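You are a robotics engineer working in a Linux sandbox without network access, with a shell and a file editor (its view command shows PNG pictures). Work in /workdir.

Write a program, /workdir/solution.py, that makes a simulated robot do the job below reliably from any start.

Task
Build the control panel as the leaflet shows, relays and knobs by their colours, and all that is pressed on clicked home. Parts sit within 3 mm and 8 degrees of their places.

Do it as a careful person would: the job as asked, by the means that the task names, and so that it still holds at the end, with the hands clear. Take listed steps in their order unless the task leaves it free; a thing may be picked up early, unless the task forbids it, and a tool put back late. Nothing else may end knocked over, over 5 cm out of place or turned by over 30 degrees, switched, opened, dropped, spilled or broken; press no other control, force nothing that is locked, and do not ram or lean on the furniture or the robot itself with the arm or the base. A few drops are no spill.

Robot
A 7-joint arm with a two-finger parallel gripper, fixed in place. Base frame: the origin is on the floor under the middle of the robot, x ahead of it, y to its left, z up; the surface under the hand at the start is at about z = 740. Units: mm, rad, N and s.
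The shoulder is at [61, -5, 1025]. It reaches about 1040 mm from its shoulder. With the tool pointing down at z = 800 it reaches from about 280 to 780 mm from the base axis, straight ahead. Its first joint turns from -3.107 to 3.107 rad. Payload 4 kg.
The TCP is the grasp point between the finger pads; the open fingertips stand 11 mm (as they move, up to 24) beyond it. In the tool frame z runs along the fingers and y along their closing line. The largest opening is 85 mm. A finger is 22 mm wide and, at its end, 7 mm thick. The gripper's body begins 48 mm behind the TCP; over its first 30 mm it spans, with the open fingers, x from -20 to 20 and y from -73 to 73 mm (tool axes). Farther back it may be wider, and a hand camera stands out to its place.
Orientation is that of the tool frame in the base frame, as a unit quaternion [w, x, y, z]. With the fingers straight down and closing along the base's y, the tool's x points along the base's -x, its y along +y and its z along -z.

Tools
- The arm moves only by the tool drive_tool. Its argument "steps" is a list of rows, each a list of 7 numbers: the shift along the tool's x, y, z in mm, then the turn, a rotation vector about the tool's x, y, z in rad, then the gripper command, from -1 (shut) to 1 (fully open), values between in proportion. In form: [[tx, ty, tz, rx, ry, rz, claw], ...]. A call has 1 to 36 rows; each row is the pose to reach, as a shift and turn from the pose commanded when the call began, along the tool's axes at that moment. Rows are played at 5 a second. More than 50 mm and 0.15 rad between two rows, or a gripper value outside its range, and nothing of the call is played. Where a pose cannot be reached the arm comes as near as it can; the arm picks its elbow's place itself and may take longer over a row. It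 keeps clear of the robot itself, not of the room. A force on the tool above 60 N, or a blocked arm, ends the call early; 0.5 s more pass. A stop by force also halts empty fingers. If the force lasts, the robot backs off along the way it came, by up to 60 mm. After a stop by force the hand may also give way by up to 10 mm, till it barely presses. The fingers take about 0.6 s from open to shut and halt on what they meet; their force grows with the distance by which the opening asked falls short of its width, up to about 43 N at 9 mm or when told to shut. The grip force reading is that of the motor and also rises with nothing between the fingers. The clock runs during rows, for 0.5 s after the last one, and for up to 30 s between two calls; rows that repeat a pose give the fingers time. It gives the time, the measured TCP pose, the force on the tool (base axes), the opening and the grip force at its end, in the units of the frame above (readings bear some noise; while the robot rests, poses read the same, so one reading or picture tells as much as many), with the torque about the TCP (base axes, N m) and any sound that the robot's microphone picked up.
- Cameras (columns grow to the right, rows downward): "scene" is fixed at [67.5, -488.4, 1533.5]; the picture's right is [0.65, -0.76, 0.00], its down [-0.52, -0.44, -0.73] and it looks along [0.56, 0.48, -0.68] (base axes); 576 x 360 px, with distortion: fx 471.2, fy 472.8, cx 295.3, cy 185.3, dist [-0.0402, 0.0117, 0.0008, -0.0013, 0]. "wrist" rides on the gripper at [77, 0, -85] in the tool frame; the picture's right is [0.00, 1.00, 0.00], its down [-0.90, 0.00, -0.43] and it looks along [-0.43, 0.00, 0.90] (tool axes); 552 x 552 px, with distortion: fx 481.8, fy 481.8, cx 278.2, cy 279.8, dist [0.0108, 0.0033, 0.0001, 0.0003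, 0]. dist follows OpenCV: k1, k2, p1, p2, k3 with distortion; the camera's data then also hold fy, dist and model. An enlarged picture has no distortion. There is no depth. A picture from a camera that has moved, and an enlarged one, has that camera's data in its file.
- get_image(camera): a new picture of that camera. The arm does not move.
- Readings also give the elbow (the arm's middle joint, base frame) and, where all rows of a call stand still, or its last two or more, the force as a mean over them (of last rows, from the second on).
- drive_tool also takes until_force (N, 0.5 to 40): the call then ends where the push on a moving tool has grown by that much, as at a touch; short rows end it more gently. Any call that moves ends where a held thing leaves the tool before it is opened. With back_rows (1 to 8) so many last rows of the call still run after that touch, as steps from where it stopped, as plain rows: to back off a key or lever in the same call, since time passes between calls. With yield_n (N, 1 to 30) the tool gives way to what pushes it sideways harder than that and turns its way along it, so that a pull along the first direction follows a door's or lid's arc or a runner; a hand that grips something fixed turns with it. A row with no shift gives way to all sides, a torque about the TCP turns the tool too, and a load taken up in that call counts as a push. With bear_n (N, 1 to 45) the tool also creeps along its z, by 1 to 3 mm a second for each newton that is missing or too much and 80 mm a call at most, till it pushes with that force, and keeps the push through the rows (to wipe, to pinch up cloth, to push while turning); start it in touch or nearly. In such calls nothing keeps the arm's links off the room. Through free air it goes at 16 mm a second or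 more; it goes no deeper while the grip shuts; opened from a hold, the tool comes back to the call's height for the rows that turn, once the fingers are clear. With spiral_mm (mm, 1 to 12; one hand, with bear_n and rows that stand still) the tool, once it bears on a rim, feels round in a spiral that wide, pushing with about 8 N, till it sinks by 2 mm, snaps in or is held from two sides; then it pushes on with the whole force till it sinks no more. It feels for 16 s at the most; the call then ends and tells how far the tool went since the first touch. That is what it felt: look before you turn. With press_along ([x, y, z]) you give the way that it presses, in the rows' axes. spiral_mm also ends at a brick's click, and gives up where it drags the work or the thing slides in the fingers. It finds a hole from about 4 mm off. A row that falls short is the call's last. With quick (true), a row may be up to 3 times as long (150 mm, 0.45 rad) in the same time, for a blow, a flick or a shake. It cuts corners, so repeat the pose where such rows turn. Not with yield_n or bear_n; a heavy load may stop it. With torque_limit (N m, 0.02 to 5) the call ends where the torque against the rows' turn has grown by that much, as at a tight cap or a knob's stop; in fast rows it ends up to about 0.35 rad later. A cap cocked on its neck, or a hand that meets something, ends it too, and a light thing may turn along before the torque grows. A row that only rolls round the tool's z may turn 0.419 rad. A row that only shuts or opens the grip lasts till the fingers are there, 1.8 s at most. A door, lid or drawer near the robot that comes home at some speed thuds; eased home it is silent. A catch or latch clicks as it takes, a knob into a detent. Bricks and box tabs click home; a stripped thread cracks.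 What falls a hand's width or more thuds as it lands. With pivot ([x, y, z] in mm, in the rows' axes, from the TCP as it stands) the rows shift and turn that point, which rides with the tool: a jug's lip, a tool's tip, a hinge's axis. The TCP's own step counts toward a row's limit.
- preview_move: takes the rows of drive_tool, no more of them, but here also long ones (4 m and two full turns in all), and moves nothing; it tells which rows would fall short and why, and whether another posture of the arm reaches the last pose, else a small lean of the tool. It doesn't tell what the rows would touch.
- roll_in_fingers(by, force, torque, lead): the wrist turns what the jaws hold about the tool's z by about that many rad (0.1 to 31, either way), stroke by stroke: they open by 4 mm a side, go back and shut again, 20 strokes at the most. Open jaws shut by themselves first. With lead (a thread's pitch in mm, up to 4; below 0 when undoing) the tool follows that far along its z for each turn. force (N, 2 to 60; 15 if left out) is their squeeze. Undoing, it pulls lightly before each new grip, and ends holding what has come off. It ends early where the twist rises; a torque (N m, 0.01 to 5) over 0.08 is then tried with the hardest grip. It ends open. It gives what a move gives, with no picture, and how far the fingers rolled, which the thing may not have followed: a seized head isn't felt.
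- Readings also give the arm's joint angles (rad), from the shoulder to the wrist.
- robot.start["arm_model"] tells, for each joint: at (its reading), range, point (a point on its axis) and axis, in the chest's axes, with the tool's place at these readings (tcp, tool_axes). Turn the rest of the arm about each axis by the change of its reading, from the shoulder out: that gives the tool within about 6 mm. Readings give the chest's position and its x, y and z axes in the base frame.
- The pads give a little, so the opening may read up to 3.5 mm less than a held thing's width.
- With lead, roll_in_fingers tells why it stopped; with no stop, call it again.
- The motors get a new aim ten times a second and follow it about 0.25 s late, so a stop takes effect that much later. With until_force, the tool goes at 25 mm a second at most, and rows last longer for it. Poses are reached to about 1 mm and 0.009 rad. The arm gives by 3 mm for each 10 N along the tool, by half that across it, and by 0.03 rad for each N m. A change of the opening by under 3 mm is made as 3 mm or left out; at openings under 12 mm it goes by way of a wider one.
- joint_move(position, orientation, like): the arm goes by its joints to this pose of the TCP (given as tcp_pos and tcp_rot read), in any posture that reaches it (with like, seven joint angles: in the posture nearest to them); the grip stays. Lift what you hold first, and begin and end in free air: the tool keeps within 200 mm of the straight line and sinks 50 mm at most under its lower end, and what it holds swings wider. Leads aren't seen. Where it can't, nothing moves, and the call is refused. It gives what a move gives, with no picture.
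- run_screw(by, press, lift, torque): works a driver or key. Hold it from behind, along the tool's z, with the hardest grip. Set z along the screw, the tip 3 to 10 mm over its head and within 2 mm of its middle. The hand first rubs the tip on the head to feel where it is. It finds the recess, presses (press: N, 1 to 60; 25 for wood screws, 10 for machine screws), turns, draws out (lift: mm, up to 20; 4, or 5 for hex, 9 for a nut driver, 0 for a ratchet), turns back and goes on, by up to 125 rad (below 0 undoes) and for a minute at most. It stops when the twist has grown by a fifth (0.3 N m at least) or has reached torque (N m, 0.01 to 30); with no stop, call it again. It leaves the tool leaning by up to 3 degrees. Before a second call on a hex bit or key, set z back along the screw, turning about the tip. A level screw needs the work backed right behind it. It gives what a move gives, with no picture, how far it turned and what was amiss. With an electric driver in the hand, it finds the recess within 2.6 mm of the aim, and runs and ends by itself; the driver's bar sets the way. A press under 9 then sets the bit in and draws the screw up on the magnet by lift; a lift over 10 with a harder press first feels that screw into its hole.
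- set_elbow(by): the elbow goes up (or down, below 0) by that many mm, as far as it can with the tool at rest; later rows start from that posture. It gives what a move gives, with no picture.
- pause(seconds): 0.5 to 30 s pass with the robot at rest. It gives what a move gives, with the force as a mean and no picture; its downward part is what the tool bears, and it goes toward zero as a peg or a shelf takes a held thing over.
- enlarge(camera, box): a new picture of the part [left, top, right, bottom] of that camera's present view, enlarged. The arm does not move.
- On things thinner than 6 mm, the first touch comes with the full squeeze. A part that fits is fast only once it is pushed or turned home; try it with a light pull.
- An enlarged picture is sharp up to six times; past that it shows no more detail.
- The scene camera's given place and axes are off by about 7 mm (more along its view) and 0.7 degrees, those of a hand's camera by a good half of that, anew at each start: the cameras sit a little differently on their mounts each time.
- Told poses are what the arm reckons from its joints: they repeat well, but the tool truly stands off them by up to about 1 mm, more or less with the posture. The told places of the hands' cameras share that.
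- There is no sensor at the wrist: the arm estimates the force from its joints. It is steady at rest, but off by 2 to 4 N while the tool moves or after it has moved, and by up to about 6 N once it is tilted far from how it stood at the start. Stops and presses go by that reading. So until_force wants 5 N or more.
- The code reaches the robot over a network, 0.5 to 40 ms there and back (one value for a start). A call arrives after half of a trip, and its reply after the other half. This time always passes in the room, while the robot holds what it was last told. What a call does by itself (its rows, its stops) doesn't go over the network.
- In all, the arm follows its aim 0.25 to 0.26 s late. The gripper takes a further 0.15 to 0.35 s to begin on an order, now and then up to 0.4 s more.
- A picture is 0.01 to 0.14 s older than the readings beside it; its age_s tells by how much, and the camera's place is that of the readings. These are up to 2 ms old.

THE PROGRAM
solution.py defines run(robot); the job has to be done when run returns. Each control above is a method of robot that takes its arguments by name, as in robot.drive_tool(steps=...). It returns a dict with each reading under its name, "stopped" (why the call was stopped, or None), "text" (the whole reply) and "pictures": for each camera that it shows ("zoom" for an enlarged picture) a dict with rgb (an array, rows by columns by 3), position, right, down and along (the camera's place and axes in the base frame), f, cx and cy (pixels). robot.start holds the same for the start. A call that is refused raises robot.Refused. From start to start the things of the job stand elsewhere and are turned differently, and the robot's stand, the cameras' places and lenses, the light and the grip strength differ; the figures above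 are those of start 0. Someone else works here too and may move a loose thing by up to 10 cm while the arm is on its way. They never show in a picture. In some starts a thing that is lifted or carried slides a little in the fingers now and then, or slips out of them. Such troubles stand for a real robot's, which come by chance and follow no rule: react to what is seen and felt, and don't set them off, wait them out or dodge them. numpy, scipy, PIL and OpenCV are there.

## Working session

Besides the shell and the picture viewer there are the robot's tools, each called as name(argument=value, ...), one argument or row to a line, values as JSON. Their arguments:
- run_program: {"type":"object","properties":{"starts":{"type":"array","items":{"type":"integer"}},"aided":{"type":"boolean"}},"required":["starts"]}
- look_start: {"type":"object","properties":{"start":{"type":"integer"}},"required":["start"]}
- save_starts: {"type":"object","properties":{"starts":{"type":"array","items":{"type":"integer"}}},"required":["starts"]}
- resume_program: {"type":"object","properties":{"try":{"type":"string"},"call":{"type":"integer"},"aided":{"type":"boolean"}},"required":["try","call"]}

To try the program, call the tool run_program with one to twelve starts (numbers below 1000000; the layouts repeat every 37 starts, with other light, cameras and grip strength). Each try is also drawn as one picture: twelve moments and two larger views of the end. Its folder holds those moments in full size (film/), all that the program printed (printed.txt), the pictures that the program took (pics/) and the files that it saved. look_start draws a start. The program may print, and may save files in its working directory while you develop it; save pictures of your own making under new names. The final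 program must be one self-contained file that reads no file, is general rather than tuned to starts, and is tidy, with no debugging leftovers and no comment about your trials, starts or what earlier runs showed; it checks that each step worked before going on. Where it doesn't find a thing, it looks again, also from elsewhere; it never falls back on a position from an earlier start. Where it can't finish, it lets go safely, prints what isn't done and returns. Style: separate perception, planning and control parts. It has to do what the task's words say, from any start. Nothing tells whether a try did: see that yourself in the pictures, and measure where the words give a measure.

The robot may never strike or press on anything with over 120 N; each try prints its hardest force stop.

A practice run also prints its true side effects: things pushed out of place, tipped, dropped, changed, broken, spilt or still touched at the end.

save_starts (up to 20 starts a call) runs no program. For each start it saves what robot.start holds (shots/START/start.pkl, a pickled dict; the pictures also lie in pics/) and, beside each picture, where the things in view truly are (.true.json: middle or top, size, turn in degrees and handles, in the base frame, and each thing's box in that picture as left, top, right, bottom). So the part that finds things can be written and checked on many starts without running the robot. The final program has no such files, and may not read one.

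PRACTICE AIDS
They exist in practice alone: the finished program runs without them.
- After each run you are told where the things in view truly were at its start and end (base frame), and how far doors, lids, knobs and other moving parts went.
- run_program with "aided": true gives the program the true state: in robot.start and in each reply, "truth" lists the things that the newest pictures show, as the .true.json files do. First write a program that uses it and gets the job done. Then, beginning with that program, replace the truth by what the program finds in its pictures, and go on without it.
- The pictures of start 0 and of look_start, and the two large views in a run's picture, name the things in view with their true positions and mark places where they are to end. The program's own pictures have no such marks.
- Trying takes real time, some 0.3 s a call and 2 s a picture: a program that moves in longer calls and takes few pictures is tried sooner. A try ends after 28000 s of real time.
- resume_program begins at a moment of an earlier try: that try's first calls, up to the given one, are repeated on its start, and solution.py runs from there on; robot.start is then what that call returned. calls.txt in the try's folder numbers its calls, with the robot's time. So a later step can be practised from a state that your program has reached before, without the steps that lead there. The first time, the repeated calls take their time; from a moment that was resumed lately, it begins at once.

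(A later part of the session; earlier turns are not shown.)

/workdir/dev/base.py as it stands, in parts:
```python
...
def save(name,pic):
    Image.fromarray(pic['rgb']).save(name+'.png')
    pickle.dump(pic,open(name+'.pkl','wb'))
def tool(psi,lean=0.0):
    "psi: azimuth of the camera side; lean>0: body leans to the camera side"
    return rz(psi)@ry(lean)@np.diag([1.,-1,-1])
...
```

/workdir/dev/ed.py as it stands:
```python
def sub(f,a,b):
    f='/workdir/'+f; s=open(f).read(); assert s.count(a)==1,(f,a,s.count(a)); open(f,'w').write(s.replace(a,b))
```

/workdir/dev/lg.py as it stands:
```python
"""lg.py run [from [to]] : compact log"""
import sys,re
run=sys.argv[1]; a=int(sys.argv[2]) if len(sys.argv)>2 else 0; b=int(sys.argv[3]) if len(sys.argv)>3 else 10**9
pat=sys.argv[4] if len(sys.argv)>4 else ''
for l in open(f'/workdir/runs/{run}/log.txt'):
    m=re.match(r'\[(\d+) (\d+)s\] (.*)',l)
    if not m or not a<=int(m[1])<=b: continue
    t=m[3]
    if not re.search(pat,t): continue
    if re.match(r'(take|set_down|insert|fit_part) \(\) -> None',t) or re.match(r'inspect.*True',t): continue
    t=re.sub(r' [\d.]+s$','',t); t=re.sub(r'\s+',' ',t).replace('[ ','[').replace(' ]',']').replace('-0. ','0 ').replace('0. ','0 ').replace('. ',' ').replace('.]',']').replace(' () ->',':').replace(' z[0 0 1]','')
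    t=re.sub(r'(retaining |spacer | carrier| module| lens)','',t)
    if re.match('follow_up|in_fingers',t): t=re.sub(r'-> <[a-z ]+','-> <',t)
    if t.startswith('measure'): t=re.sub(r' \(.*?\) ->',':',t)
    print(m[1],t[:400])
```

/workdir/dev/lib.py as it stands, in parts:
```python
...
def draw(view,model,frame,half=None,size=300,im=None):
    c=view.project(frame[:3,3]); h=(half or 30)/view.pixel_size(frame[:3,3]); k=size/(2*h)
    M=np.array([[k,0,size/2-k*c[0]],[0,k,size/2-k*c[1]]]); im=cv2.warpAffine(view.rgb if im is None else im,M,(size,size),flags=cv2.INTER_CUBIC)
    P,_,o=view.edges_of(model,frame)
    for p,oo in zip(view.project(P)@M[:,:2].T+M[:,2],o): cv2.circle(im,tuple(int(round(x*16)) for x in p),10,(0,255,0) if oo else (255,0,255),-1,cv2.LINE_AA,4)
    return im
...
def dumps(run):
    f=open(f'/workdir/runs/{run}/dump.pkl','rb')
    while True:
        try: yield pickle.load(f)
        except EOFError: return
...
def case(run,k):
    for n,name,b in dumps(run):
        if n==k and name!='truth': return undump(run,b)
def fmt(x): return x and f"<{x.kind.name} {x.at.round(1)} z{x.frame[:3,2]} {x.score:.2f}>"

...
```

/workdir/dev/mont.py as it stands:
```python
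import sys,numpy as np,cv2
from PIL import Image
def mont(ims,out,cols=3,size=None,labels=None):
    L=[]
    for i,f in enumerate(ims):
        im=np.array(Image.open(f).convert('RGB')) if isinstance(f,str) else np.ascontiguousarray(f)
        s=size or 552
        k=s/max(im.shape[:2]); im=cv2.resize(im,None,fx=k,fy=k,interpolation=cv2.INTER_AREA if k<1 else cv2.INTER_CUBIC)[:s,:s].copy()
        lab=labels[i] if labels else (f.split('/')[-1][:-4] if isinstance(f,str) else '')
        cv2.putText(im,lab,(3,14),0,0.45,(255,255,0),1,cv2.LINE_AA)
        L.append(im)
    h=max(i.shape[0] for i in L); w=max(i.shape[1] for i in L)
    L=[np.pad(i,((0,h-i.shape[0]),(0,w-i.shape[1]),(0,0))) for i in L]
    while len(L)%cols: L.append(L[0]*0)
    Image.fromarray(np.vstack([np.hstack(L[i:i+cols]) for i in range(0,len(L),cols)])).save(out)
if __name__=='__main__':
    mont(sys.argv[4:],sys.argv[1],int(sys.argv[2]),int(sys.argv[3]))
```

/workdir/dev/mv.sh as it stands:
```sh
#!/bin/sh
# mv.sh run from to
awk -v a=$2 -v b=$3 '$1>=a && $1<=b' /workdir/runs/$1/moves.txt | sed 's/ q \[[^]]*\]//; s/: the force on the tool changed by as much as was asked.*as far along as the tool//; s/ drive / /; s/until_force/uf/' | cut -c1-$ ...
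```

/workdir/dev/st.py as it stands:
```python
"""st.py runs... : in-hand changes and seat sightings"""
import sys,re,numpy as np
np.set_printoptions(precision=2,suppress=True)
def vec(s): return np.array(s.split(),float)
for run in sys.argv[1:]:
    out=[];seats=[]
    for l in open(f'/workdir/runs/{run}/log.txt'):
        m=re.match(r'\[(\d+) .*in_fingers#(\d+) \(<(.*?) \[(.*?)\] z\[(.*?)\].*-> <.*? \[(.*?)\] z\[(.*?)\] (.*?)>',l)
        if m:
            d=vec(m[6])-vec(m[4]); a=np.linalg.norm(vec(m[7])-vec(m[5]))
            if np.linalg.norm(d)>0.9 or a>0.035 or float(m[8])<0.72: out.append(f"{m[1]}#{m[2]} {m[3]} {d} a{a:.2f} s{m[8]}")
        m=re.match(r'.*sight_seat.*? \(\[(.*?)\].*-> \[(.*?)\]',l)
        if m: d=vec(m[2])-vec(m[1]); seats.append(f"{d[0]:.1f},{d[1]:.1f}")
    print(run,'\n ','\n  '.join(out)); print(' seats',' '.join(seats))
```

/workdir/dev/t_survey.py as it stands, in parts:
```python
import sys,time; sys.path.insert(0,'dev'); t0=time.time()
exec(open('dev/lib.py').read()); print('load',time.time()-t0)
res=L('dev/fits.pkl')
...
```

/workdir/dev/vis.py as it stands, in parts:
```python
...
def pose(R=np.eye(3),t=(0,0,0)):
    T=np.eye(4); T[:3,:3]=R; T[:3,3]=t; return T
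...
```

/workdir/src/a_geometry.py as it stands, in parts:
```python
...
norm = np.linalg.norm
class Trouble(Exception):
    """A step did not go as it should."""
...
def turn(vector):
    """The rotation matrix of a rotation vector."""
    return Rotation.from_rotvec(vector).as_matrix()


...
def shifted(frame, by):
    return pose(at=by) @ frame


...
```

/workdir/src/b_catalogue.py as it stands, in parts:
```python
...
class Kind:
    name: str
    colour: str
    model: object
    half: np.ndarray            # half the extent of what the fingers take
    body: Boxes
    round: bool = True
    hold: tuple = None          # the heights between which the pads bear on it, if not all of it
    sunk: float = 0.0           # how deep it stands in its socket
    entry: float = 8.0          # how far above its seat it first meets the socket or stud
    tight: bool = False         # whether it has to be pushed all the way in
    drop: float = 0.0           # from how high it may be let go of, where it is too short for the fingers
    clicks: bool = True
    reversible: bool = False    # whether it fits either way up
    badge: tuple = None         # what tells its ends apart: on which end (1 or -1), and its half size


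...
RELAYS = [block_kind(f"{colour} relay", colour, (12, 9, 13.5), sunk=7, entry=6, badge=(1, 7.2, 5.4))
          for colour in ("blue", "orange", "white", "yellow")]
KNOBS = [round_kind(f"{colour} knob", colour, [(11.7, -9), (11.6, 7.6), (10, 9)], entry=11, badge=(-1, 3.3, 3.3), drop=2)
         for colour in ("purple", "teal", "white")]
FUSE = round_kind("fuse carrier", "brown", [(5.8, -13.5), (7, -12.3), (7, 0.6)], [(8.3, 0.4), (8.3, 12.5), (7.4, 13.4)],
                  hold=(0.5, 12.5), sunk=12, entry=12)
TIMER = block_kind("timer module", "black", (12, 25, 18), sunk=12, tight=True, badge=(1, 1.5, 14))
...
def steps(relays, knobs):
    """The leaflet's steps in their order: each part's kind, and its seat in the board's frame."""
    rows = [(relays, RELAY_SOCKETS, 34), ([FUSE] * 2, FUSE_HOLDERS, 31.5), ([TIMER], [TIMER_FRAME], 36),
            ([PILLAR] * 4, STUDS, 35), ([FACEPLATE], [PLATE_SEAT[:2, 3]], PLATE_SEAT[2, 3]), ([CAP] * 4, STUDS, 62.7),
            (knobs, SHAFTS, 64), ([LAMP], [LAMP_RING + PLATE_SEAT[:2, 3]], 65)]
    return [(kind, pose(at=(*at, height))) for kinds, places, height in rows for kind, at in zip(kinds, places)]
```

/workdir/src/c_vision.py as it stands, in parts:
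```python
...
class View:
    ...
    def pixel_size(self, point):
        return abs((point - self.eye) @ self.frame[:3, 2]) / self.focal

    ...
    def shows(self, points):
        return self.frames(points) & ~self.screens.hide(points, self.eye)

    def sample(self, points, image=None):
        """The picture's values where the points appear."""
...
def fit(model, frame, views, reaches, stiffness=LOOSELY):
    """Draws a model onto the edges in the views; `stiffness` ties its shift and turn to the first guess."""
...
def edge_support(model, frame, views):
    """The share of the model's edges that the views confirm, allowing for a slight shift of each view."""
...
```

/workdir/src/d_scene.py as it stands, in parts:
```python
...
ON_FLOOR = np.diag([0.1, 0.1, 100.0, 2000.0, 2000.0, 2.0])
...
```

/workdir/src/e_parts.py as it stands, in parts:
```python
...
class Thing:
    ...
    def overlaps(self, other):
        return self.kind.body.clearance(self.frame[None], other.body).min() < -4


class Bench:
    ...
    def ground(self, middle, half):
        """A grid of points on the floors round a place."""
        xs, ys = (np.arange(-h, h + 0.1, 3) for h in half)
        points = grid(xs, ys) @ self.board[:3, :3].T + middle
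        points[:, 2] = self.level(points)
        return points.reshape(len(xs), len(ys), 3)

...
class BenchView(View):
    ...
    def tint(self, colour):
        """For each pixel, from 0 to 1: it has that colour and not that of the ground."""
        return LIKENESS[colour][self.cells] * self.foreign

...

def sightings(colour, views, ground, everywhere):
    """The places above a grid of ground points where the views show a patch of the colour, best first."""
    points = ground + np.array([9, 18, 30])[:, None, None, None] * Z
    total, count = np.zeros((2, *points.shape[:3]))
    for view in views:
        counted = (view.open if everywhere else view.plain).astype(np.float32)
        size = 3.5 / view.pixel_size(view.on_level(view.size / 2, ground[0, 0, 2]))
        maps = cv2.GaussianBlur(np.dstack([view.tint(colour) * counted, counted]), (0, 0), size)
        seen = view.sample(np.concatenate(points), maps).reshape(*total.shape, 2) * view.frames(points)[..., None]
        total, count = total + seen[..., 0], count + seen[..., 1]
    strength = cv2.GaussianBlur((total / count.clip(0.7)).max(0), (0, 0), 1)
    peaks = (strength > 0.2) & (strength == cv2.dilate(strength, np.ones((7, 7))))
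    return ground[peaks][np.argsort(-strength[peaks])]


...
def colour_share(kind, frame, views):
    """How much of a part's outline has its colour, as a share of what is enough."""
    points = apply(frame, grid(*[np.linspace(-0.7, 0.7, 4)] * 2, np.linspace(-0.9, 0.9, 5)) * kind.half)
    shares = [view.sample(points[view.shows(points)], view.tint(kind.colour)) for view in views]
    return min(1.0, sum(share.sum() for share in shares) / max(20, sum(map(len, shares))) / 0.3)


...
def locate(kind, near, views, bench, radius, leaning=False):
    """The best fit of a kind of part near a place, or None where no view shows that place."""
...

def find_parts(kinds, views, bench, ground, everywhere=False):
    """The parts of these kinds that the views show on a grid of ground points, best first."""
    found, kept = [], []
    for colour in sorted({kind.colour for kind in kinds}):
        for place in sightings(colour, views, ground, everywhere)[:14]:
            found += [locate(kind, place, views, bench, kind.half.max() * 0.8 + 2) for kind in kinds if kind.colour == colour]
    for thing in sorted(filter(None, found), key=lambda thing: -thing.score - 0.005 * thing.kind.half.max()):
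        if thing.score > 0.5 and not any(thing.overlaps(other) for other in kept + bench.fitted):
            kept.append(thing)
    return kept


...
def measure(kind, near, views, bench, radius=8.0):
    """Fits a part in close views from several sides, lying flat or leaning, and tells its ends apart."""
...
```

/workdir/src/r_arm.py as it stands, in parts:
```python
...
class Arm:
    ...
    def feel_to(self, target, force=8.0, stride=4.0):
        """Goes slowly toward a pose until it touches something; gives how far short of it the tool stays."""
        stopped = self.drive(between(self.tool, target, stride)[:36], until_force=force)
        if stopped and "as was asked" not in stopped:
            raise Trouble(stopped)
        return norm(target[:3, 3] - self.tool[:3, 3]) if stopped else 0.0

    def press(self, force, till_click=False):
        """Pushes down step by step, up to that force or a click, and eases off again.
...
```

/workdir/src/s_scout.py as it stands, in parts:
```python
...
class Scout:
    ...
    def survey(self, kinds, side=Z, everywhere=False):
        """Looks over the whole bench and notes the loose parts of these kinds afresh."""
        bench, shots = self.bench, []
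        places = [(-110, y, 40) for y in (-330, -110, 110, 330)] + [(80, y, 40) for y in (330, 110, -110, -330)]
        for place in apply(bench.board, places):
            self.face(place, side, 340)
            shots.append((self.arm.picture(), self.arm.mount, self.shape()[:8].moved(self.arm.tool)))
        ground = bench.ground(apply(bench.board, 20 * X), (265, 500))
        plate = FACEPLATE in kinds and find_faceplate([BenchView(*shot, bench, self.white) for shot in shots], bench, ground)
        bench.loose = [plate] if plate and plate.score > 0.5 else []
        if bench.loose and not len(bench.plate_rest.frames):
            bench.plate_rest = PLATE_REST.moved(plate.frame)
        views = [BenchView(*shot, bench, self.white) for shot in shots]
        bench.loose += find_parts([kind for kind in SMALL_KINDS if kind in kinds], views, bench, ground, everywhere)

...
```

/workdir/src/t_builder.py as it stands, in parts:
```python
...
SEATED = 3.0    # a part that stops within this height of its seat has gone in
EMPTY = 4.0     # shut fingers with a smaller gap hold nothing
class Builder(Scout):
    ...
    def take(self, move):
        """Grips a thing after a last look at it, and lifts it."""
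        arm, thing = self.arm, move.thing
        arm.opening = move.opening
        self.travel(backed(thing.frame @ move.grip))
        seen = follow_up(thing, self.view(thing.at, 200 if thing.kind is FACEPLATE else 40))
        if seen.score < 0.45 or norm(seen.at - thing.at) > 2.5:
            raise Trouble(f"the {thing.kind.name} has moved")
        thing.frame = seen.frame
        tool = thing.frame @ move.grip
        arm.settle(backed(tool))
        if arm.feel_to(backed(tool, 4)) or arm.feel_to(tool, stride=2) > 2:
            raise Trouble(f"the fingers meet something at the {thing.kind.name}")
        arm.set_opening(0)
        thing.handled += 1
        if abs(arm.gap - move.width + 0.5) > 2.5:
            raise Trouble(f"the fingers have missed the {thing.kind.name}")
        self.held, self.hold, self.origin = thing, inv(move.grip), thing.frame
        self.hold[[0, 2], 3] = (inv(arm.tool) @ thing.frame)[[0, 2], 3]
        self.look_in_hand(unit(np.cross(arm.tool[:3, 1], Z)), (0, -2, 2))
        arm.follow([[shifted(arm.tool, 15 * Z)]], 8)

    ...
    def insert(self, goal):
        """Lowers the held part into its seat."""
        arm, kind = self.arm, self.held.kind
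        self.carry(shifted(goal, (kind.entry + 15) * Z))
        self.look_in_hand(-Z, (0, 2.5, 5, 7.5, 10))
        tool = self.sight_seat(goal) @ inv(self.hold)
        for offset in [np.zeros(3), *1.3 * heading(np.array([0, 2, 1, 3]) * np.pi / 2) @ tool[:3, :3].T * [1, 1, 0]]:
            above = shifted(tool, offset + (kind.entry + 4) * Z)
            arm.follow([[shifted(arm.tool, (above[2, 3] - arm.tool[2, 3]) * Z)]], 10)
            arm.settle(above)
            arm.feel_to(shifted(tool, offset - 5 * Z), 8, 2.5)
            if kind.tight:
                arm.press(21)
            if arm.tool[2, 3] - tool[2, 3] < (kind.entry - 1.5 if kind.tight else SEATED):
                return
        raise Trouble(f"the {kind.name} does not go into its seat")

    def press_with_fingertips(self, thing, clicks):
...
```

run_program(
  starts=[26,21],
  aided=true,
)

```text
start 26: the program ran to its end; ended at 287 s after 137 calls; force stops 0; side effects: none; picture: runs/025_start26/film.png
truly, at the start (base frame, mm): spacer pillar middle [489.0, 159.0, 767.0], turned -126.0 degrees; spacer pillar middle [489.0, 572.0, 757.0], turned -17.0 degrees; spacer pillar middle [390.0, 177.0, 767.0], turned 10.0 degrees; spacer pillar middle [432.0, 573.0, 757.0], turned -89.0 degrees; faceplate middle [643.0, 429.0, 769.0], turned -90.0 degrees; blue relay middle [564.0, -17.0, 759.0], turned -44.0 degrees; orange relay middle [671.0, -78.0, 759.0], turned -179.0 degrees; white relay middle [637.0, -107.0, 759.0], turned -3.0 degrees; yellow relay middle [676.0, -167.0, 759.0], turned 156.0 degrees; fuse carrier middle [736.0, 118.0, 753.0], turned -7.0 degrees; fuse carrier middle [392.0, -78.0, 758.0], turned 118.0 degrees; timer module middle [523.0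, -179.0, 762.0], turned 10.0 degrees; retaining cap middle [447.0, 239.0, 757.0], turned 155.0 degrees; retaining cap middle [423.0, 71.0, 757.0], turned -36.0 degrees; retaining cap middle [447.0, 361.0, 757.0], turned -20.0 degrees; retaining cap middle [408.0, 230.0, 757.0], turned -6.0 degrees
truly, at the end (base frame, mm): spacer pillar middle [489.0, 159.0, 767.0], turned -126.0 degrees; spacer pillar middle [489.0, 572.0, 757.0], turned -17.0 degrees; spacer pillar middle [390.0, 177.0, 767.0], turned 10.0 degrees; spacer pillar middle [432.0, 573.0, 757.0], turned -89.0 degrees; faceplate middle [643.0, 429.0, 769.0], turned -90.0 degrees; blue relay middle [564.0, -17.0, 759.0], turned -44.0 degrees; orange relay middle [671.0, -78.0, 759.0], turned -179.0 degrees; white relay middle [637.0, -107.0, 759.0], turned -3.0 degrees; yellow relay middle [676.0, -167.0, 759.0], turned 156.0 degrees; fuse carrier middle [736.0, 118.0, 753.0], turned -7.0 degrees; fuse carrier middle [392.0, -78.0, 758.0], turned 118.0 degrees; timer module middle [523.0, -179.0, 762.0], turned 10.0 degrees; retaining cap middle [447.0, 239.0, 757.0], turned 155.0 degrees; retaining cap middle [423.0, 71.0, 757.0], turned -36.0 degrees; retaining cap middle [408.0, 230.0, 757.0], turned -6.0 degrees; teal knob middle [431.0, -7.0, 759.0], turned -71.0 degrees
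[('white relay', 2), ('white knob', 2)]
<white relay [397.6 490.7 762.2] z[-0.  1. -0.] 0.62> 0.62 False False
<white knob [397.8 533.6 761.9] z[-1.    0.05  0.  ] 0.54> 0.54 False False
<fuse carrier [736.3 117.9 753.6] z[ 0. -0. -1.] 0.52> 0.52 False False
cpu 52

start 21: the program ran to its end; ended at 244 s after 121 calls; force stops 0; side effects: none; picture: runs/025_start21/film.png
truly, at the start (base frame, mm): spacer pillar middle [435.0, 21.0, 767.0], turned -92.0 degrees; spacer pillar middle [370.0, 130.0, 767.0], turned -46.0 degrees; spacer pillar middle [683.0, 90.0, 751.0], turned -57.0 degrees; spacer pillar middle [362.0, 339.0, 767.0], turned 117.0 degrees; faceplate middle [593.0, 279.0, 769.0], turned -90.0 degrees; blue relay middle [610.0, -135.0, 759.0], turned -11.0 degrees; orange relay middle [611.0, -219.0, 763.0], turned -90.0 degrees; white relay middle [631.0, -292.0, 759.0], turned 32.0 degrees; yellow relay middle [616.0, -347.0, 759.0], turned 70.0 degrees; fuse carrier middle [675.0, -125.0, 753.0], turned -21.0 degrees; fuse carrier middle [351.0, -273.0, 758.0], turned -19.0 degrees; timer module middle [461.0, -230.0, 762.0], turned -116.0 degrees; retaining cap middle [396.0, 66.0, 757.0], turned 59.0 degrees; retaining cap middle [304.0, 69.0, 749.0], turned 26.0 degrees; retaining cap middle [433.0, 429.0, 749.0], turned -119.0 degrees; retaining cap middle [362.0, 247.0, 757.0], turned -108.0 degrees
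truly, at the end (base frame, mm): spacer pillar middle [435.0, 21.0, 767.0], turned -92.0 degrees; spacer pillar middle [370.0, 130.0, 767.0], turned -46.0 degrees; spacer pillar middle [362.0, 339.0, 767.0], turned 117.0 degrees; faceplate middle [593.0, 279.0, 769.0], turned -90.0 degrees; blue relay middle [610.0, -135.0, 759.0], turned -11.0 degrees; orange relay middle [611.0, -219.0, 763.0], turned -90.0 degrees; white relay middle [631.0, -292.0, 759.0], turned 32.0 degrees; yellow relay middle [616.0, -347.0, 759.0], turned 70.0 degrees; fuse carrier middle [351.0, -273.0, 758.0], turned -19.0 degrees; timer module middle [461.0, -230.0, 762.0], turned -116.0 degrees; retaining cap middle [396.0, 66.0, 757.0], turned 59.0 degrees; retaining cap middle [304.0, 69.0, 749.0], turned 26.0 degrees; retaining cap middle [433.0, 429.0, 749.0], turned -119.0 degrees; retaining cap middle [362.0, 247.0, 757.0], turned -108.0 degrees; teal knob middle [533.0, -193.0, 759.0], turned -62.0 degrees; purple knob middle [522.0, -252.0, 759.0], turned -2.0 degrees
[('fuse carrier', 1), ('white knob', 2)]
<fuse carrier [ 352.2 -273.3  758.5] z[-0.33 -0.95  0.  ] 0.90> 0.57 True <move 45/45 w17+12 c5.2 hold[ 2.4 -0.  24.5] to[ 409.2 -321.1  763.7] up1 fits=False>
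<white knob [347.5 384.  761.9] z[-1.    0.05  0.  ] 0.54> 0.54 False False
<retaining cap [304.3  69.6 748.6] z[ 0.63  0.15 -0.76] 0.96> 0.54 True <move 37/12 w16+12 c3.7 hold[ 5.   0.  20.5] to[453.6 203.9 760.2] up0 fits=False>
<retaining cap [433.3 429.2 749.3] z[-0.52  0.37 -0.77] 0.92> 0.5 True <move 37/13 w16+12 c3.7 hold[ 5.   0.  20.6] to[453.5 278.9 760.1] up0 fits=False>
cpu 40
```

```bash
cd /workdir && python dev/lg.py 025_start26 0 200 'fuse' | grep -v '^.. find_parts#1[0-9]:.*cap' | cut -c1-150 | tail -12; grep -n find_parts runs/025_start21/log.txt | head -1 | cut -c1-60
```

```text
105 find_parts#63: (<fuse [392.7 -78.7 758.5] z[0.48 -0.88 0] 0.88>)
105 measure#64: <fuse [392.7 -78.7 758.5] z[0.48 -0.88 0] 0.88>
133 find_parts#83: (<fuse [736.2 117.5 753.6] z[0 0 -1] 0.66>)
133 measure#84: <fuse [736.2 117.5 753.6] z[0 0 -1] 0.66>
135 find_parts#85: (<fuse [736.2 117.4 753.6] z[0 0 -1] 0.62>)
135 measure#86: <fuse [736.2 117.4 753.6] z[0 0 -1] 0.62>
137 find_parts#87: (<fuse [736.2 117.4 753.6] z[0 0 -1] 0.58>)
137 measure#88: <fuse [736.2 117.4 753.6] z[0 0 -1] 0.62>
137 inspect (<fuse [736.3 117.9 753.6] z[0 0 -1] 0.52>) -> False
16:[39 60s] find_parts#16 () -> (<timer module [ 462.6 -230.
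```

```bash
cd /workdir && cat > /tmp/t3.py <<'EOF'
import sys; sys.path.insert(0,'dev'); exec(open('dev/lib.py').read())
(kind,near,views,bench),_=case('025_start26',88)
th=measure(kind,near,views,bench); print(fmt(th))
ims=[];ims2=[]
for v in views:
    print(v.file,edge_support(kind.model,th.frame,[v]),colour_share(kind,th.frame,[v]),v.white)
    ims.append(draw(v,kind.model,th.frame,25,260)); ims2.append(draw(v,kind.model,th.frame,25,260,np.dstack([v.tint('brown')*255]*3).astype(np.uint8)))
(kinds,views,bench,ground,ev),_=case('025_start21',16)
f=pose(turn(np.pi*X),(675,-125,753.6)); ims3=[]
for v in views:
    if v.shows(f[None,:3,3])[0]:
        g=fit(FUSE.model,f,[v],(2,1,.7),ON_FLOOR)
        print(v.file,v.pixel_size(f[:3,3]),edge_support(kind.model,g,[v]),colour_share(kind,g,[v]),v.white,v.sample(f[None,:3,3])/v.white)
        ims3+=[draw(v,kind.model,g,25,260),draw(v,kind.model,g,25,260,np.dstack([v.tint('brown')*255]*3).astype(np.uint8))]
ims3=(ims3+[ims3[0]*0]*4)[:4]
Image.fromarray(np.vstack([np.hstack(ims),np.hstack(ims2),np.hstack(ims3)])).save('view/a.png')
print(sightings('brown',views,ground,ev))
EOF
python /tmp/t3.py
```

```text
<fuse carrier [736.2 117.4 753.6] z[-0. -0. -1.] 0.62>
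131_zoom 0.7847483074054536 0.71053845 [129.23 121.99 114.61]
133_zoom 0.8961463646966566 0.84369576 [99.42 94.05 88.49]
135_zoom 0.7165629399593674 0.7667715 [116.83 111.16 104.84]
137_zoom 0.7299244036134719 0.64529777 [103.15  97.9   92.36]
035_wrist 0.7999947194317499 0.2525615835166141 0.7738833 [108.84 111.46 112.2 ] [[0.87 0.83 0.81]]
037_wrist 0.7560032515497517 0.2637649211957863 1.0 [113.87 116.54 117.19] [[0.77 0.66 0.6 ]]
039_wrist 0.754155384478818 0.2844752032485612 0.98253566 [107.8  110.25 110.36] [[0.87 0.72 0.65]]
[[ 679.01 -117.8   740.17]
 [ 352.2  -280.18  750.17]
 [ 607.12 -210.88  750.17]]
```

View /workdir/view/a.png

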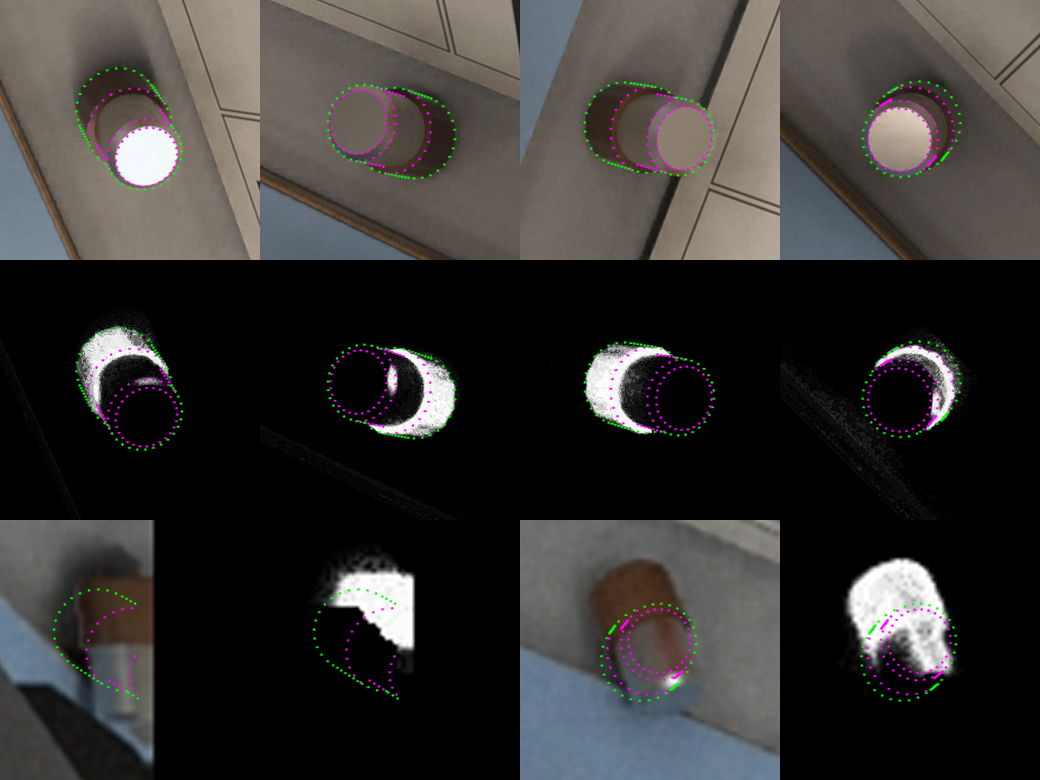

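```bash
cd /workdir && cat > /tmp/e4.py <<'EOF'
import sys; sys.path.insert(0,'dev')
from ed import sub
sub('src/b_catalogue.py','''    round: bool = True
''','''    round: bool = True
    painted: float = 0.3        # the least share of it that shows its colour
''')
sub('src/b_catalogue.py','''hold=(0.5, 12.5), sunk=12, entry=12)''','''painted=0.17, hold=(0.5, 12.5), sunk=12, entry=12)''')
sub('src/e_parts.py','sum(map(len, shares))) / 0.3)','sum(map(len, shares))) / kind.painted)')
sub('src/e_parts.py','''    """The parts of these kinds that the views show on a grid of ground points, best first."""
    found, kept = [], []
    for colour in sorted({kind.colour for kind in kinds}):
        for place in sightings(colour, views, ground, everywhere)[:14]:
            found += [locate(kind, place, views, bench, kind.half.max() * 0.8 + 2) for kind in kinds if kind.colour == colour]
    for thing in sorted(filter(None, found), key=lambda thing: -thing.score - 0.005 * thing.kind.half.max()):
        if thing.score > 0.5 and not any(thing.overlaps(other) for other in kept + bench.fitted):
            kept.append(thing)
    return kept
''','''    """The parts that the views show on a grid of ground points; `kinds` has an entry for each one expected."""
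    found, kept = [], []
    for kind in (kind for kind in SMALL_KINDS if kind in kinds):
        places = sightings(kind.colour, views, ground, everywhere)[:14]
        found += [locate(kind, place, views, bench, kind.half.max() * 0.8 + 2) for place in places]
    for thing in sorted(filter(None, found), key=lambda thing: -thing.score - 0.005 * thing.kind.half.max()):
        lacking = [other.kind for other in kept].count(thing.kind) < kinds.count(thing.kind)
        if thing.score > (0.15 if lacking else 0.45) and not any(thing.overlaps(other) for other in kept + bench.fitted):
            leaning = thing.score < 0.7 and locate(thing.kind, thing.at, views, bench, 6, leaning=True)
            kept.append(leaning if leaning and leaning.score > thing.score + 0.07 else thing)
    return [thing for thing in kept if thing.score > 0.4]
''')
sub('src/s_scout.py','find_parts([kind for kind in SMALL_KINDS if kind in kinds], views','find_parts(kinds, views')
EOF
python /tmp/e4.py; cat > /tmp/t4.py <<'EOF'
import sys; sys.path.insert(0,'dev'); exec(open('dev/lib.py').read())
allk=[k for k,_ in steps(RELAYS,KNOBS)]
for run in ('025_start21','025_start26'):
    k=[n for n,name,b in dumps(run) if name=='find_parts'][0]
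    (kinds,views,bench,ground,ev),_=case(run,k)
    for ev in (False,True):
        t=time.time(); r=find_parts(allk,views,bench,ground,ev); print(run,ev,len(r),round(time.time()-t,1))
        for x in r:
            if x.score<0.8 or x.kind is FUSE or 0.1<abs(x.frame[2,2])<0.98: print('  ',fmt(x))
EOF
python /tmp/t4.py
```

```text
025_start21 False 20 20.7
   <lamp lens [340.6 145.1 757.7] z[-0.2  -0.98 -0.  ] 0.78>
   <white relay [ 632.7 -291.4  759.2] z[0.62 0.78 0.  ] 0.73>
   <white knob [ 580.2 -267.8  759.2] z[-0. -0.  1.] 0.73>
   <blue relay [ 611.4 -135.3  759.2] z[ 0.95 -0.32 -0.  ] 0.71>
   <spacer pillar [436.   21.1 767.1] z[-0.  0.  1.] 0.67>
   <spacer pillar [683.9  90.1 751.2] z[-0.97  0.   -0.24] 0.85>
   <fuse carrier [ 352.7 -273.5  758.5] z[-0.32 -0.95 -0.  ] 0.62>
   <white knob [348.4 384.3 758.5] z[ 0.97 -0.   -0.23] 0.77>
   <retaining cap [304.6  69.4 748.4] z[ 0.6   0.12 -0.79] 0.89>
   <fuse carrier [ 675.8 -124.6  752.2] z[ 0.69  0.61 -0.4 ] 0.75>
   <retaining cap [433.4 429.3 748.5] z[-0.5   0.38 -0.78] 0.92>
025_start21 True 17 27.0
   <lamp lens [340.6 145.1 757.7] z[-0.2  -0.98 -0.  ] 0.78>
   <white relay [ 632.7 -291.4  759.2] z[0.62 0.78 0.  ] 0.73>
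   <white knob [ 580.2 -267.8  759.2] z[-0. -0.  1.] 0.73>
   <blue relay [ 611.4 -135.3  759.2] z[ 0.95 -0.32 -0.  ] 0.71>
   <fuse carrier [ 352.7 -273.5  758.5] z[-0.32 -0.95 -0.  ] 0.62>
   <fuse carrier [633.1 340.5 765.2] z[-1.   -0.05 -0.01] 0.68>
   <white relay [356.1 345.3 762.2] z[ 0.  1. -0.] 0.58>
   <white knob [348.4 384.3 758.5] z[ 0.97 -0.   -0.23] 0.77>
   <retaining cap [304.6  69.4 748.4] z[ 0.61  0.12 -0.78] 0.89>
   <fuse carrier [ 675.8 -124.6  752.2] z[ 0.69  0.61 -0.4 ] 0.75>
   <retaining cap [ 293.2 -419.6  748.5] z[-0.3  -0.19 -0.94] 0.55>
   <retaining cap [ 294.5 -447.1  752.9] z[-0.11 -0.94 -0.33] 0.46>
025_start26 False 21 18.0
   <spacer pillar [390.3 176.9 767.1] z[0. 0. 1.] 0.79>
   <white relay [ 637.5 -107.   759.2] z[ 1.  -0.1 -0. ] 0.80>
   <fuse carrier [392.7 -78.8 758.5] z[ 0.48 -0.88  0.  ] 0.80>
   <fuse carrier [736.3 117.9 753.6] z[ 0. -0. -1.] 0.78>
   <spacer pillar [489.3 159.  767.1] z[-0. -0. -1.] 0.76>
   <white knob [ 542.2 -122.1  759.2] z[-0.  0.  1.] 0.76>
   <lamp lens [672.2  53.  757.7] z[-0.14  0.99 -0.  ] 0.71>
   <white relay [399.6 494.7 762.3] z[0.15 0.69 0.7 ] 0.79>
   <white knob [398.8 533.8 759.8] z[ 0.97 -0.   -0.23] 0.76>
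025_start26 True 20 23.7
   <white relay [ 637.5 -107.   759.2] z[ 1.  -0.1 -0. ] 0.80>
   <fuse carrier [392.7 -78.8 758.5] z[ 0.48 -0.88  0.  ] 0.80>
   <fuse carrier [736.3 117.9 753.6] z[ 0. -0. -1.] 0.78>
   <white knob [ 542.2 -122.1  759.2] z[-0.  0.  1.] 0.76>
   <lamp lens [672.2  53.  757.7] z[-0.14  0.99 -0.  ] 0.71>
   <white relay [399.6 494.7 762.3] z[0.15 0.69 0.7 ] 0.79>
   <fuse carrier [682.9 490.1 764.3] z[-1.   -0.05 -0.05] 0.71>
   <white knob [398.8 533.8 759.8] z[ 0.97 -0.   -0.23] 0.76>
   <spacer pillar [ 756.8 -319.5  761.1] z[0.38 0.33 0.86] 0.48>
   <retaining cap [ 342.4 -299.4  749.5] z[-0.3  -0.33 -0.9 ] 0.55>
   <retaining cap [ 343.9 -251.   754.4] z[-0.32  0.03 -0.95] 0.43>
   <retaining cap [341.  205.5 745.7] z[-0.29 -0.24 -0.92] 0.57>
```

```bash
cd /workdir && cat > /tmp/e5.py <<'EOF'
import sys; sys.path.insert(0,'dev')
from ed import sub
sub('src/e_parts.py','''def sightings(colour, views, ground, everywhere):
    """The places above a grid of ground points where the views show a patch of the colour, best first."""
''','''def sightings(colour, views, ground, everywhere):
    """The places above a grid of ground points where the views show a patch of the colour, best first.

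    Only the plain mat and table count as its background, unless `everywhere` is set.
    """
''')
sub('src/e_parts.py','''    return ground[peaks][np.argsort(-strength[peaks])]
''','''    plain = sightings(colour, views, ground, False) if everywhere else []
    places = ground[peaks][np.argsort(-strength[peaks])]
    return plain + [place for place in places if all(norm(place - other) > 8 for other in plain)][:14]
''')
sub('src/e_parts.py','''        places = sightings(kind.colour, views, ground, everywhere)[:14]
''','''        places = sightings(kind.colour, views, ground, everywhere)
''')
sub('src/e_parts.py','''            leaning = thing.score < 0.7 and locate(thing.kind, thing.at, views, bench, 6, leaning=True)
            kept.append(leaning if leaning and leaning.score > thing.score + 0.07 else thing)
    return [thing for thing in kept if thing.score > 0.4]
''','''            leaning = thing.score < 0.65 and locate(thing.kind, thing.at, views, bench, 6, leaning=True)
            if leaning and leaning.score - 0.2 > thing.score:  # with its greater freedom it fits more by chance
                thing = Thing(thing.kind, leaning.frame, leaning.score - 0.2)
            kept.append(thing)
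    return [thing for thing in kept if thing.score > 0.3]
''')
sub('src/t_builder.py','''        thing.handled += 1
        if abs(arm.gap - move.width + 0.5) > 2.5:
            raise Trouble(f"the fingers have missed the {thing.kind.name}")
''','''        if abs(arm.gap - move.width + 0.5) > 2.5:
            thing.handled -= arm.gap < EMPTY
            raise Trouble(f"the fingers have missed the {thing.kind.name}")
        thing.handled += 1
''')
EOF
python /tmp/e5.py; python /tmp/t4.py | awk '/^025/ || /0\.[0-6][0-9]>/'
```

```text
025_start21 False 20 18.4
   <spacer pillar [436.   21.1 767.1] z[-0.  0.  1.] 0.67>
   <spacer pillar [683.6  89.8 747.7] z[-1.    0.02  0.  ] 0.66>
   <fuse carrier [ 352.7 -273.5  758.5] z[-0.32 -0.95 -0.  ] 0.62>
   <white knob [348.4 384.3 758.5] z[ 0.97 -0.   -0.23] 0.57>
   <retaining cap [304.6  69.4 748.4] z[ 0.6   0.12 -0.79] 0.69>
   <fuse carrier [ 675.8 -124.6  752.2] z[ 0.69  0.61 -0.4 ] 0.55>
025_start21 True 23 35.7
   <spacer pillar [436.   21.1 767.1] z[-0.  0.  1.] 0.67>
   <spacer pillar [683.6  89.8 747.7] z[-1.    0.02  0.  ] 0.66>
   <fuse carrier [ 352.7 -273.5  758.5] z[-0.32 -0.95 -0.  ] 0.62>
   <fuse carrier [632.9 340.3 771.1] z[-1.   -0.05 -0.  ] 0.60>
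   <timer module [688.9 491.  758.2] z[ 0. -0.  1.] 0.54>
   <white knob [348.4 384.3 758.5] z[ 0.97 -0.   -0.23] 0.57>
   <retaining cap [304.6  69.4 748.4] z[ 0.6   0.12 -0.79] 0.69>
   <fuse carrier [ 675.8 -124.6  752.2] z[ 0.69  0.61 -0.4 ] 0.55>
   <retaining cap [532.9  75.2 776.2] z[-0.  1. -0.] 0.50>
025_start26 False 21 16.3
   <white relay [397.6 490.7 762.2] z[-0.  1. -0.] 0.62>
   <white knob [398.8 533.8 759.8] z[ 0.97 -0.   -0.23] 0.56>
025_start26 True 23 34.1
   <white relay [397.6 490.7 762.2] z[-0.  1. -0.] 0.62>
   <fuse carrier [682.7 489.8 771.2] z[-1.   -0.06 -0.  ] 0.58>
   <white knob [398.8 533.8 759.8] z[ 0.97 -0.   -0.23] 0.56>
   <retaining cap [581.7 177.4 776.2] z[ 1.   -0.01 -0.  ] 0.46>
```

```bash
cd /workdir && n=$(grep 'does not go into' runs/023_start19/log.txt | head -1 | sed 's/\[\([0-9]*\).*/\1/'); python dev/lg.py 023_start19 $((n-32)) $((n+45)) | cut -c1-200; dev/mv.sh 023_start19 $((n-18)) $((n+1)) 130; python dev/st.py 023_start19 | tail -1
```

```text
415 find_parts#105: (<pillar [368.4 308.3 767.4] 0.99>)
415 measure#106: <pillar [368.4 308.3 767.4] z[0 0 -1] 0.99>
415 next_move#107: <move 0/0 w15+12 c1.5 hold[0 0 22.6] to[579.2 203 785.5] up1 fits=True>
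417 follow_up#108 (<pillar [368.4 308.3 767.4] 0.99>) -> <[368.6 308.4 767.4] 0.99>
423 in_fingers#109 (<pillar [368.4 308.6 767.4] 0.99>) -> <[368.4 308.6 767.4] 0.97>
426 in_fingers#110 (<pillar [580.1 203.9 848] 0.99>) -> <[580.1 203.9 847.6] z[-0.01 0 1] 0.96>
427 sight_seat ([579.2 203 785.5]r[0 0 -44.9]) -> [579.8 203.3 785.5]r[0 0 -44.9]
447 insert () RAISES Trouble('the pillar does not go into its seat')
447 fit_part () RAISES Trouble('the pillar does not go into its seat')
458 find_parts#111: (<pillar [369.2 308.7 767.4] z[0 0 -1] 0.91>)
458 measure#112: <pillar [369.1 308.6 767.4] 0.94>
458 next_move#113: <move 0/0 w15+12 c1.4 hold[0 0 22.6] to[579.2 203 785.5] up1 fits=True>
460 follow_up#114 (<pillar [369.1 308.6 767.4] 0.94>) -> <[368.9 308.5 767.4] 0.99>
466 in_fingers#115 (<pillar [368.7 308.7 767.4] z[0 -0.01 1] 0.94>) -> <[368.6 308.5 767.4] z[0 -0.01 1] 0.96>
469 in_fingers#116 (<pillar [579.3 202.8 848.3] z[0 0.01 1] 0.94>) -> <[579.3 202.8 848.5] z[0 0.01 1] 0.99>
470 sight_seat ([579.2 203 785.5]r[0 0 -44.9]) -> [579.6 203.4 785.5]r[0 0 -44.9]
477 follow_up#117 (<pillar [579.2 203 785.5] 0.94>) -> <[580.1 203.7 785.5] 0.96>
477 install (pillar) -> None
481 find_parts#118: (<pillar [442.3 283.4 767.4] 0.99>)
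481 measure#119: <pillar [442.3 283.4 767.4] 0.99>
481 next_move#120: <move 0/0 w15+12 c1.4 hold[0 0 22.6] to[579.6 11 785.5] up1 fits=True>
483 follow_up#121 (<pillar [442.3 283.4 767.4] 0.99>) -> <[442.3 283.1 767.4] 0.97>
489 in_fingers#122 (<pillar [442.7 282.5 767.4] z[0 0.01 1] 0.99>) -> <[442.7 282.5 767.4] z[-0.01 0 1] 0.96>
492 in_fingers#123 (<pillar [579.5 10.4 847.6] z[0 -0.01 1] 0.99>) -> <[579.5 10.4 847.1] z[0 -0.01 1] 0.92>
429 648s 1  [580.9, 204.3, 859.2] F [1.2, 1.2, -0.6] gap 14.0 
430 649s 1  [580.5, 203.6, 859.3] F [1.4, 1.7, -0.5] gap 14.0 
431 652s 23 {'uf': 8} [580.8, 202.9, 842.1] F [1.0, 1.0, 0.2] gap 13.7 stopped in row 11 got
432 653s 4  [580.2, 202.9, 859.6] F [-0.9, 2.2, -1.4] gap 13.7 
433 654s 1  [582.8, 203.8, 859.4] F [-0.1, 2.5, -0.1] gap 13.7 
434 654s 1  [582.5, 203.4, 860.8] F [0.2, 1.8, 0.1] gap 13.7 
435 657s 23 {'uf': 8} [581.3, 203.0, 840.1] F [0.7, 1.4, 1.7] gap 13.7 stopped in row 10 got
436 658s 4  [581.2, 203.7, 860.4] F [0.0, 1.8, -0.1] gap 13.7 
437 659s 1  [580.0, 203.3, 858.9] F [-0.1, 1.0, -0.2] gap 13.7 
438 660s 1  [579.5, 203.0, 860.4] F [0.5, 0.6, -0.5] gap 13.7 
439 662s 23 {'uf': 8} [581.5, 203.9, 838.7] F [3.6, -0.1, -0.7] gap 13.7 stopped in row 12 got
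440 664s 5  [579.1, 203.5, 860.1] F [0.2, 2.2, -0.7] gap 13.7 
441 665s 1  [581.3, 202.2, 859.7] F [0.7, 2.6, -0.6] gap 13.7 
442 666s 1  [580.6, 202.4, 859.3] F [1.1, 1.9, -0.6] gap 13.7 
443 669s 23 {'uf': 8} [581.4, 203.3, 837.2] F [2.6, 1.9, -0.6] gap 13.7 stopped in row 13 got
444 670s 5  [580.8, 201.8, 860.3] F [0.8, 0.2, -0.6] gap 13.7 
445 671s 1  [580.6, 204.8, 859.3] F [1.6, 0.0, -0.6] gap 13.7 
446 672s 1  [580.5, 204.3, 860.2] F [2.1, 0.3, -0.9] gap 13.7 
447 675s 23 {'uf': 8} [581.3, 203.7, 836.5] F [2.6, 0.2, 0.3] gap 13.7 stopped in row 13 got
448 676s 3  [581.3, 203.7, 836.7] F [3.9, -0.5, -0.2] gap 13.7 
 seats -0.1,0.3 0.1,0.2 0.0,0.1 0.1,0.3 0.5,0.2 0.3,0.3 0.3,0.3 0.6,0.3 0.4,0.4 0.5,0.4 0.7,0.5 0.4,0.5 0.0,0.0 0.4,0.2 0.0,0.1 0.3,0.5 0.5,0.2 0.4,0.4 0.7,0.1 0.7,0.8 0.0,0.4
```

```bash
cd /workdir && cat > dev/ins.py <<'EOF'
"""ins.py runs...: inserts that needed more than one feel; snap forces"""
import sys,re
tot=0
for run in sys.argv[1:]:
    mv={}
    for l in open(f'/workdir/runs/{run}/moves.txt'): mv[int(l.split()[0])]=l
    kind=None
    for l in open(f'/workdir/runs/{run}/log.txt'):
        n=int(re.match(r'\[(\d+)',l)[1]) if l[0]=='[' else 0
        m=re.search(r'in_fingers#\d+ \(<(.*?) \[',l)
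        if m: kind=m[1]
        if 'sight_seat' in l: a=n
        if '] insert ()' in l:
            f=[mv[k] for k in range(a,n+1) if k in mv and 'until_force' in mv[k]]; tot+=1
            if len(f)>1: print(run,a,kind,[re.search(r'\} \[(.*?)\]',x)[1] for x in f],'FAIL'*('RAISES' in l))
    for k,l in mv.items():
        if re.search('above 60|force on the tool (rose|exceed)|force stop',l): print(run,l[:200])
print(tot)
EOF
python dev/ins.py $(ls runs | grep -E '^0(19|22|23)_') | cut -c1-220
```

```text
019_start2 597 retaining cap ['481.9, -42.6, 830.9', '411.2, 284.5, 781.7', '411.5, 285.3, 777.3'] FAIL
019_start2 731 white knob ['434.9, -139.7, 834.4', '437.5, -140.5, 845.0', '445.8, -312.3, 783.8', '445.5, -312.0, 779.2'] FAIL
019_start3 577 retaining cap ['679.1, 104.0, 834.2', '680.1, 103.6, 844.8', '515.0, 19.8, 780.9', '513.9, 19.4, 777.6'] FAIL
022_start12 831 white knob ['584.2, -138.8, 833.5', '585.2, -138.7, 844.6', '505.3, -317.5, 783.4', '505.0, -317.5, 779.5'] FAIL
022_start17 52 yellow relay ['576.9, 173.2, 806.4', '577.3, 173.5, 821.6', '661.4, -255.0, 781.5', '661.7, -255.2, 778.4', '548.5, -85.9, 781.5', '548.1, -86.4, 778.6', '547.9, -104.0, 782.1', '547.0, -101.3, 779.1', '54
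022_start3 213 white relay ['627.2, -14.1, 805.0', '626.7, -14.2, 822.5', '733.0, -259.1, 783.7', '733.6, -258.7, 779.0', '520.2, 233.9, 781.9', '519.9, 233.9, 778.7', '515.8, 249.9, 781.9', '517.2, 249.8, 779.1', '514.4
023_start19 427 spacer pillar ['580.8, 202.9, 842.1', '581.3, 203.0, 840.1', '581.5, 203.9, 838.7', '581.4, 203.3, 837.2', '581.3, 203.7, 836.5'] FAIL
023_start26 166 blue relay ['577.8, 179.2, 805.0', '577.4, 179.5, 822.0', '564.8, -17.7, 782.1', '564.8, -17.1, 778.6', '549.6, -36.3, 784.0', '553.7, -20.0, 784.2', '553.5, -22.2, 781.2', '556.8, -56.0, 780.7', '557.3, 
427
```

```bash
cd /workdir && cat > /tmp/e6.py <<'EOF'
import sys; sys.path.insert(0,'dev')
from ed import sub
sub('src/t_builder.py','''            if kind.tight:
                arm.press(21)
''','''            if kind.tight:
                arm.press(21)
            for _ in range(4):  # on its way in, a push from the side may stop it early
                if not kind.tight and SEATED <= arm.tool[2, 3] - tool[2, 3] < kind.entry - 4:
                    arm.feel_to(shifted(arm.tool, (tool[2, 3] - 5 - arm.tool[2, 3]) * Z), 10, 2.5)
''')
EOF
python /tmp/e6.py; cat > dev/slips.py <<'EOF'
import sys,re
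for run in sys.argv[1:]:
    M=[l for l in open(f'/workdir/runs/{run}/moves.txt')]; Lg=open(f'/workdir/runs/{run}/log.txt').read().split('\n')
    for i,l in enumerate(M):
        if 'left the tool' in l:
            n=int(l.split()[0]); P=lambda l: re.search(r'(\[[^]]*\]) F',l)[1]
            kind=[re.search(r'\(<(.*?) \[',x)[1] for x in Lg if 'in_fingers' in x and int(x[1:].split()[0])<=n][-1]
            nxt=[x for x in Lg if re.search(r'inspect \(<'+kind+'.*True',x) and int(x[1:].split()[0])>n][:1]
            print(run,n,kind,P(M[i-1]),P(l),re.search(r'drive (\d+)',l)[1],re.search(r'row \d+',l)[0],nxt and re.sub(r'\s+',' ',nxt[0])[:6]+re.sub(r'\s+',' ',re.search(r' \[.*?\] z\[.*?\]',nxt[0][12:])[0]))
EOF
python dev/slips.py $(ls runs | grep -E '^0(18|19|22|23)_')
```

```text
019_start11 298 fuse carrier [586.3, 98.6, 796.0] [545.9, -10.3, 867.9] 18 row 8 [303 4 [550.3 -5.1 758.5] z[-0.64 -0.77 -0. ]
019_start2 618 retaining cap [411.6, 285.9, 793.0] [461.3, 186.5, 865.1] 16 row 8 [623 9 [461.7 186.8 757.7] z[ 0. -0. 1.]
019_start2 762 white knob [445.6, -312.1, 794.4] [441.6, -156.4, 866.0] 18 row 9 [791 1 [ 435.6 -236.8 759.2] z[ 0. -0. -1.]
019_start3 608 retaining cap [514.3, 19.9, 792.4] [551.4, -5.7, 864.4] 14 row 5 [617 9 [403.6 79.6 748.2] z[0.7 0.72 0. ]
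019_start6 537 spacer pillar [728.4, -2.9, 775.1] [728.3, -2.2, 789.8] 4 row 3 [542 8 [733.7 -2.3 752. ] z[0.96 0.01 0.26]
022_start12 417 fuse carrier [659.5, -395.2, 790.7] [640.4, -378.6, 827.4] 19 row 4 [422 6 [ 633.6 -391.6 758.6] z[0.33 0.93 0.15]
022_start12 862 white knob [504.9, -317.3, 794.9] [535.3, -196.5, 866.8] 19 row 8 [867 1 [ 535.5 -196.5 758.9] z[-0. -0. 1.]
022_start15 192 blue relay [692.9, -213.7, 793.6] [578.8, -220.8, 794.1] 15 row 14 [198 3 [ 578.4 -220.7 759.2] z[-0.38 -0.92 0. ]
022_start15 726 retaining cap [510.8, 213.2, 790.2] [512.2, 207.8, 802.1] 26 row 12 [731 1 [498.8 220.1 760.9] z[-0.07 -0.83 0.56]
022_start17 122 yellow relay [548.9, -86.9, 798.8] [553.6, -52.8, 871.1] 15 row 5 [127 2 [553.7 -53.3 763.7] z[-0. 0. 1.]
022_start3 103 yellow relay [604.2, -360.1, 794.2] [514.8, 246.7, 865.8] 31 row 26 [128 2 [404.8 195.4 749.1] z[-0. -1. -0.]
022_start3 282 white relay [522.1, 233.8, 798.7] [566.3, 111.7, 870.8] 19 row 9 [307 5 [489.1 109.8 762.1] z[ 0.82 0.57 -0. ]
023_start19 257 fuse carrier [649.5, 100.8, 793.9] [647.1, 97.3, 865.5] 34 row 4 [262 4 [652.2 110. 758.9] z[-0.34 -0.94 -0.01]
023_start26 234 blue relay [550.1, -35.9, 799.0] [578.7, 135.0, 826.6] 14 row 14 [239 3 [578.9 134.9 781.8] z[-0. 0. 1.]
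023_start26 235 blue relay [578.7, 135.0, 826.6] [578.8, 135.0, 826.7] 3 row 3 [239 3 [578.9 134.9 781.8] z[-0. 0. 1.]
```

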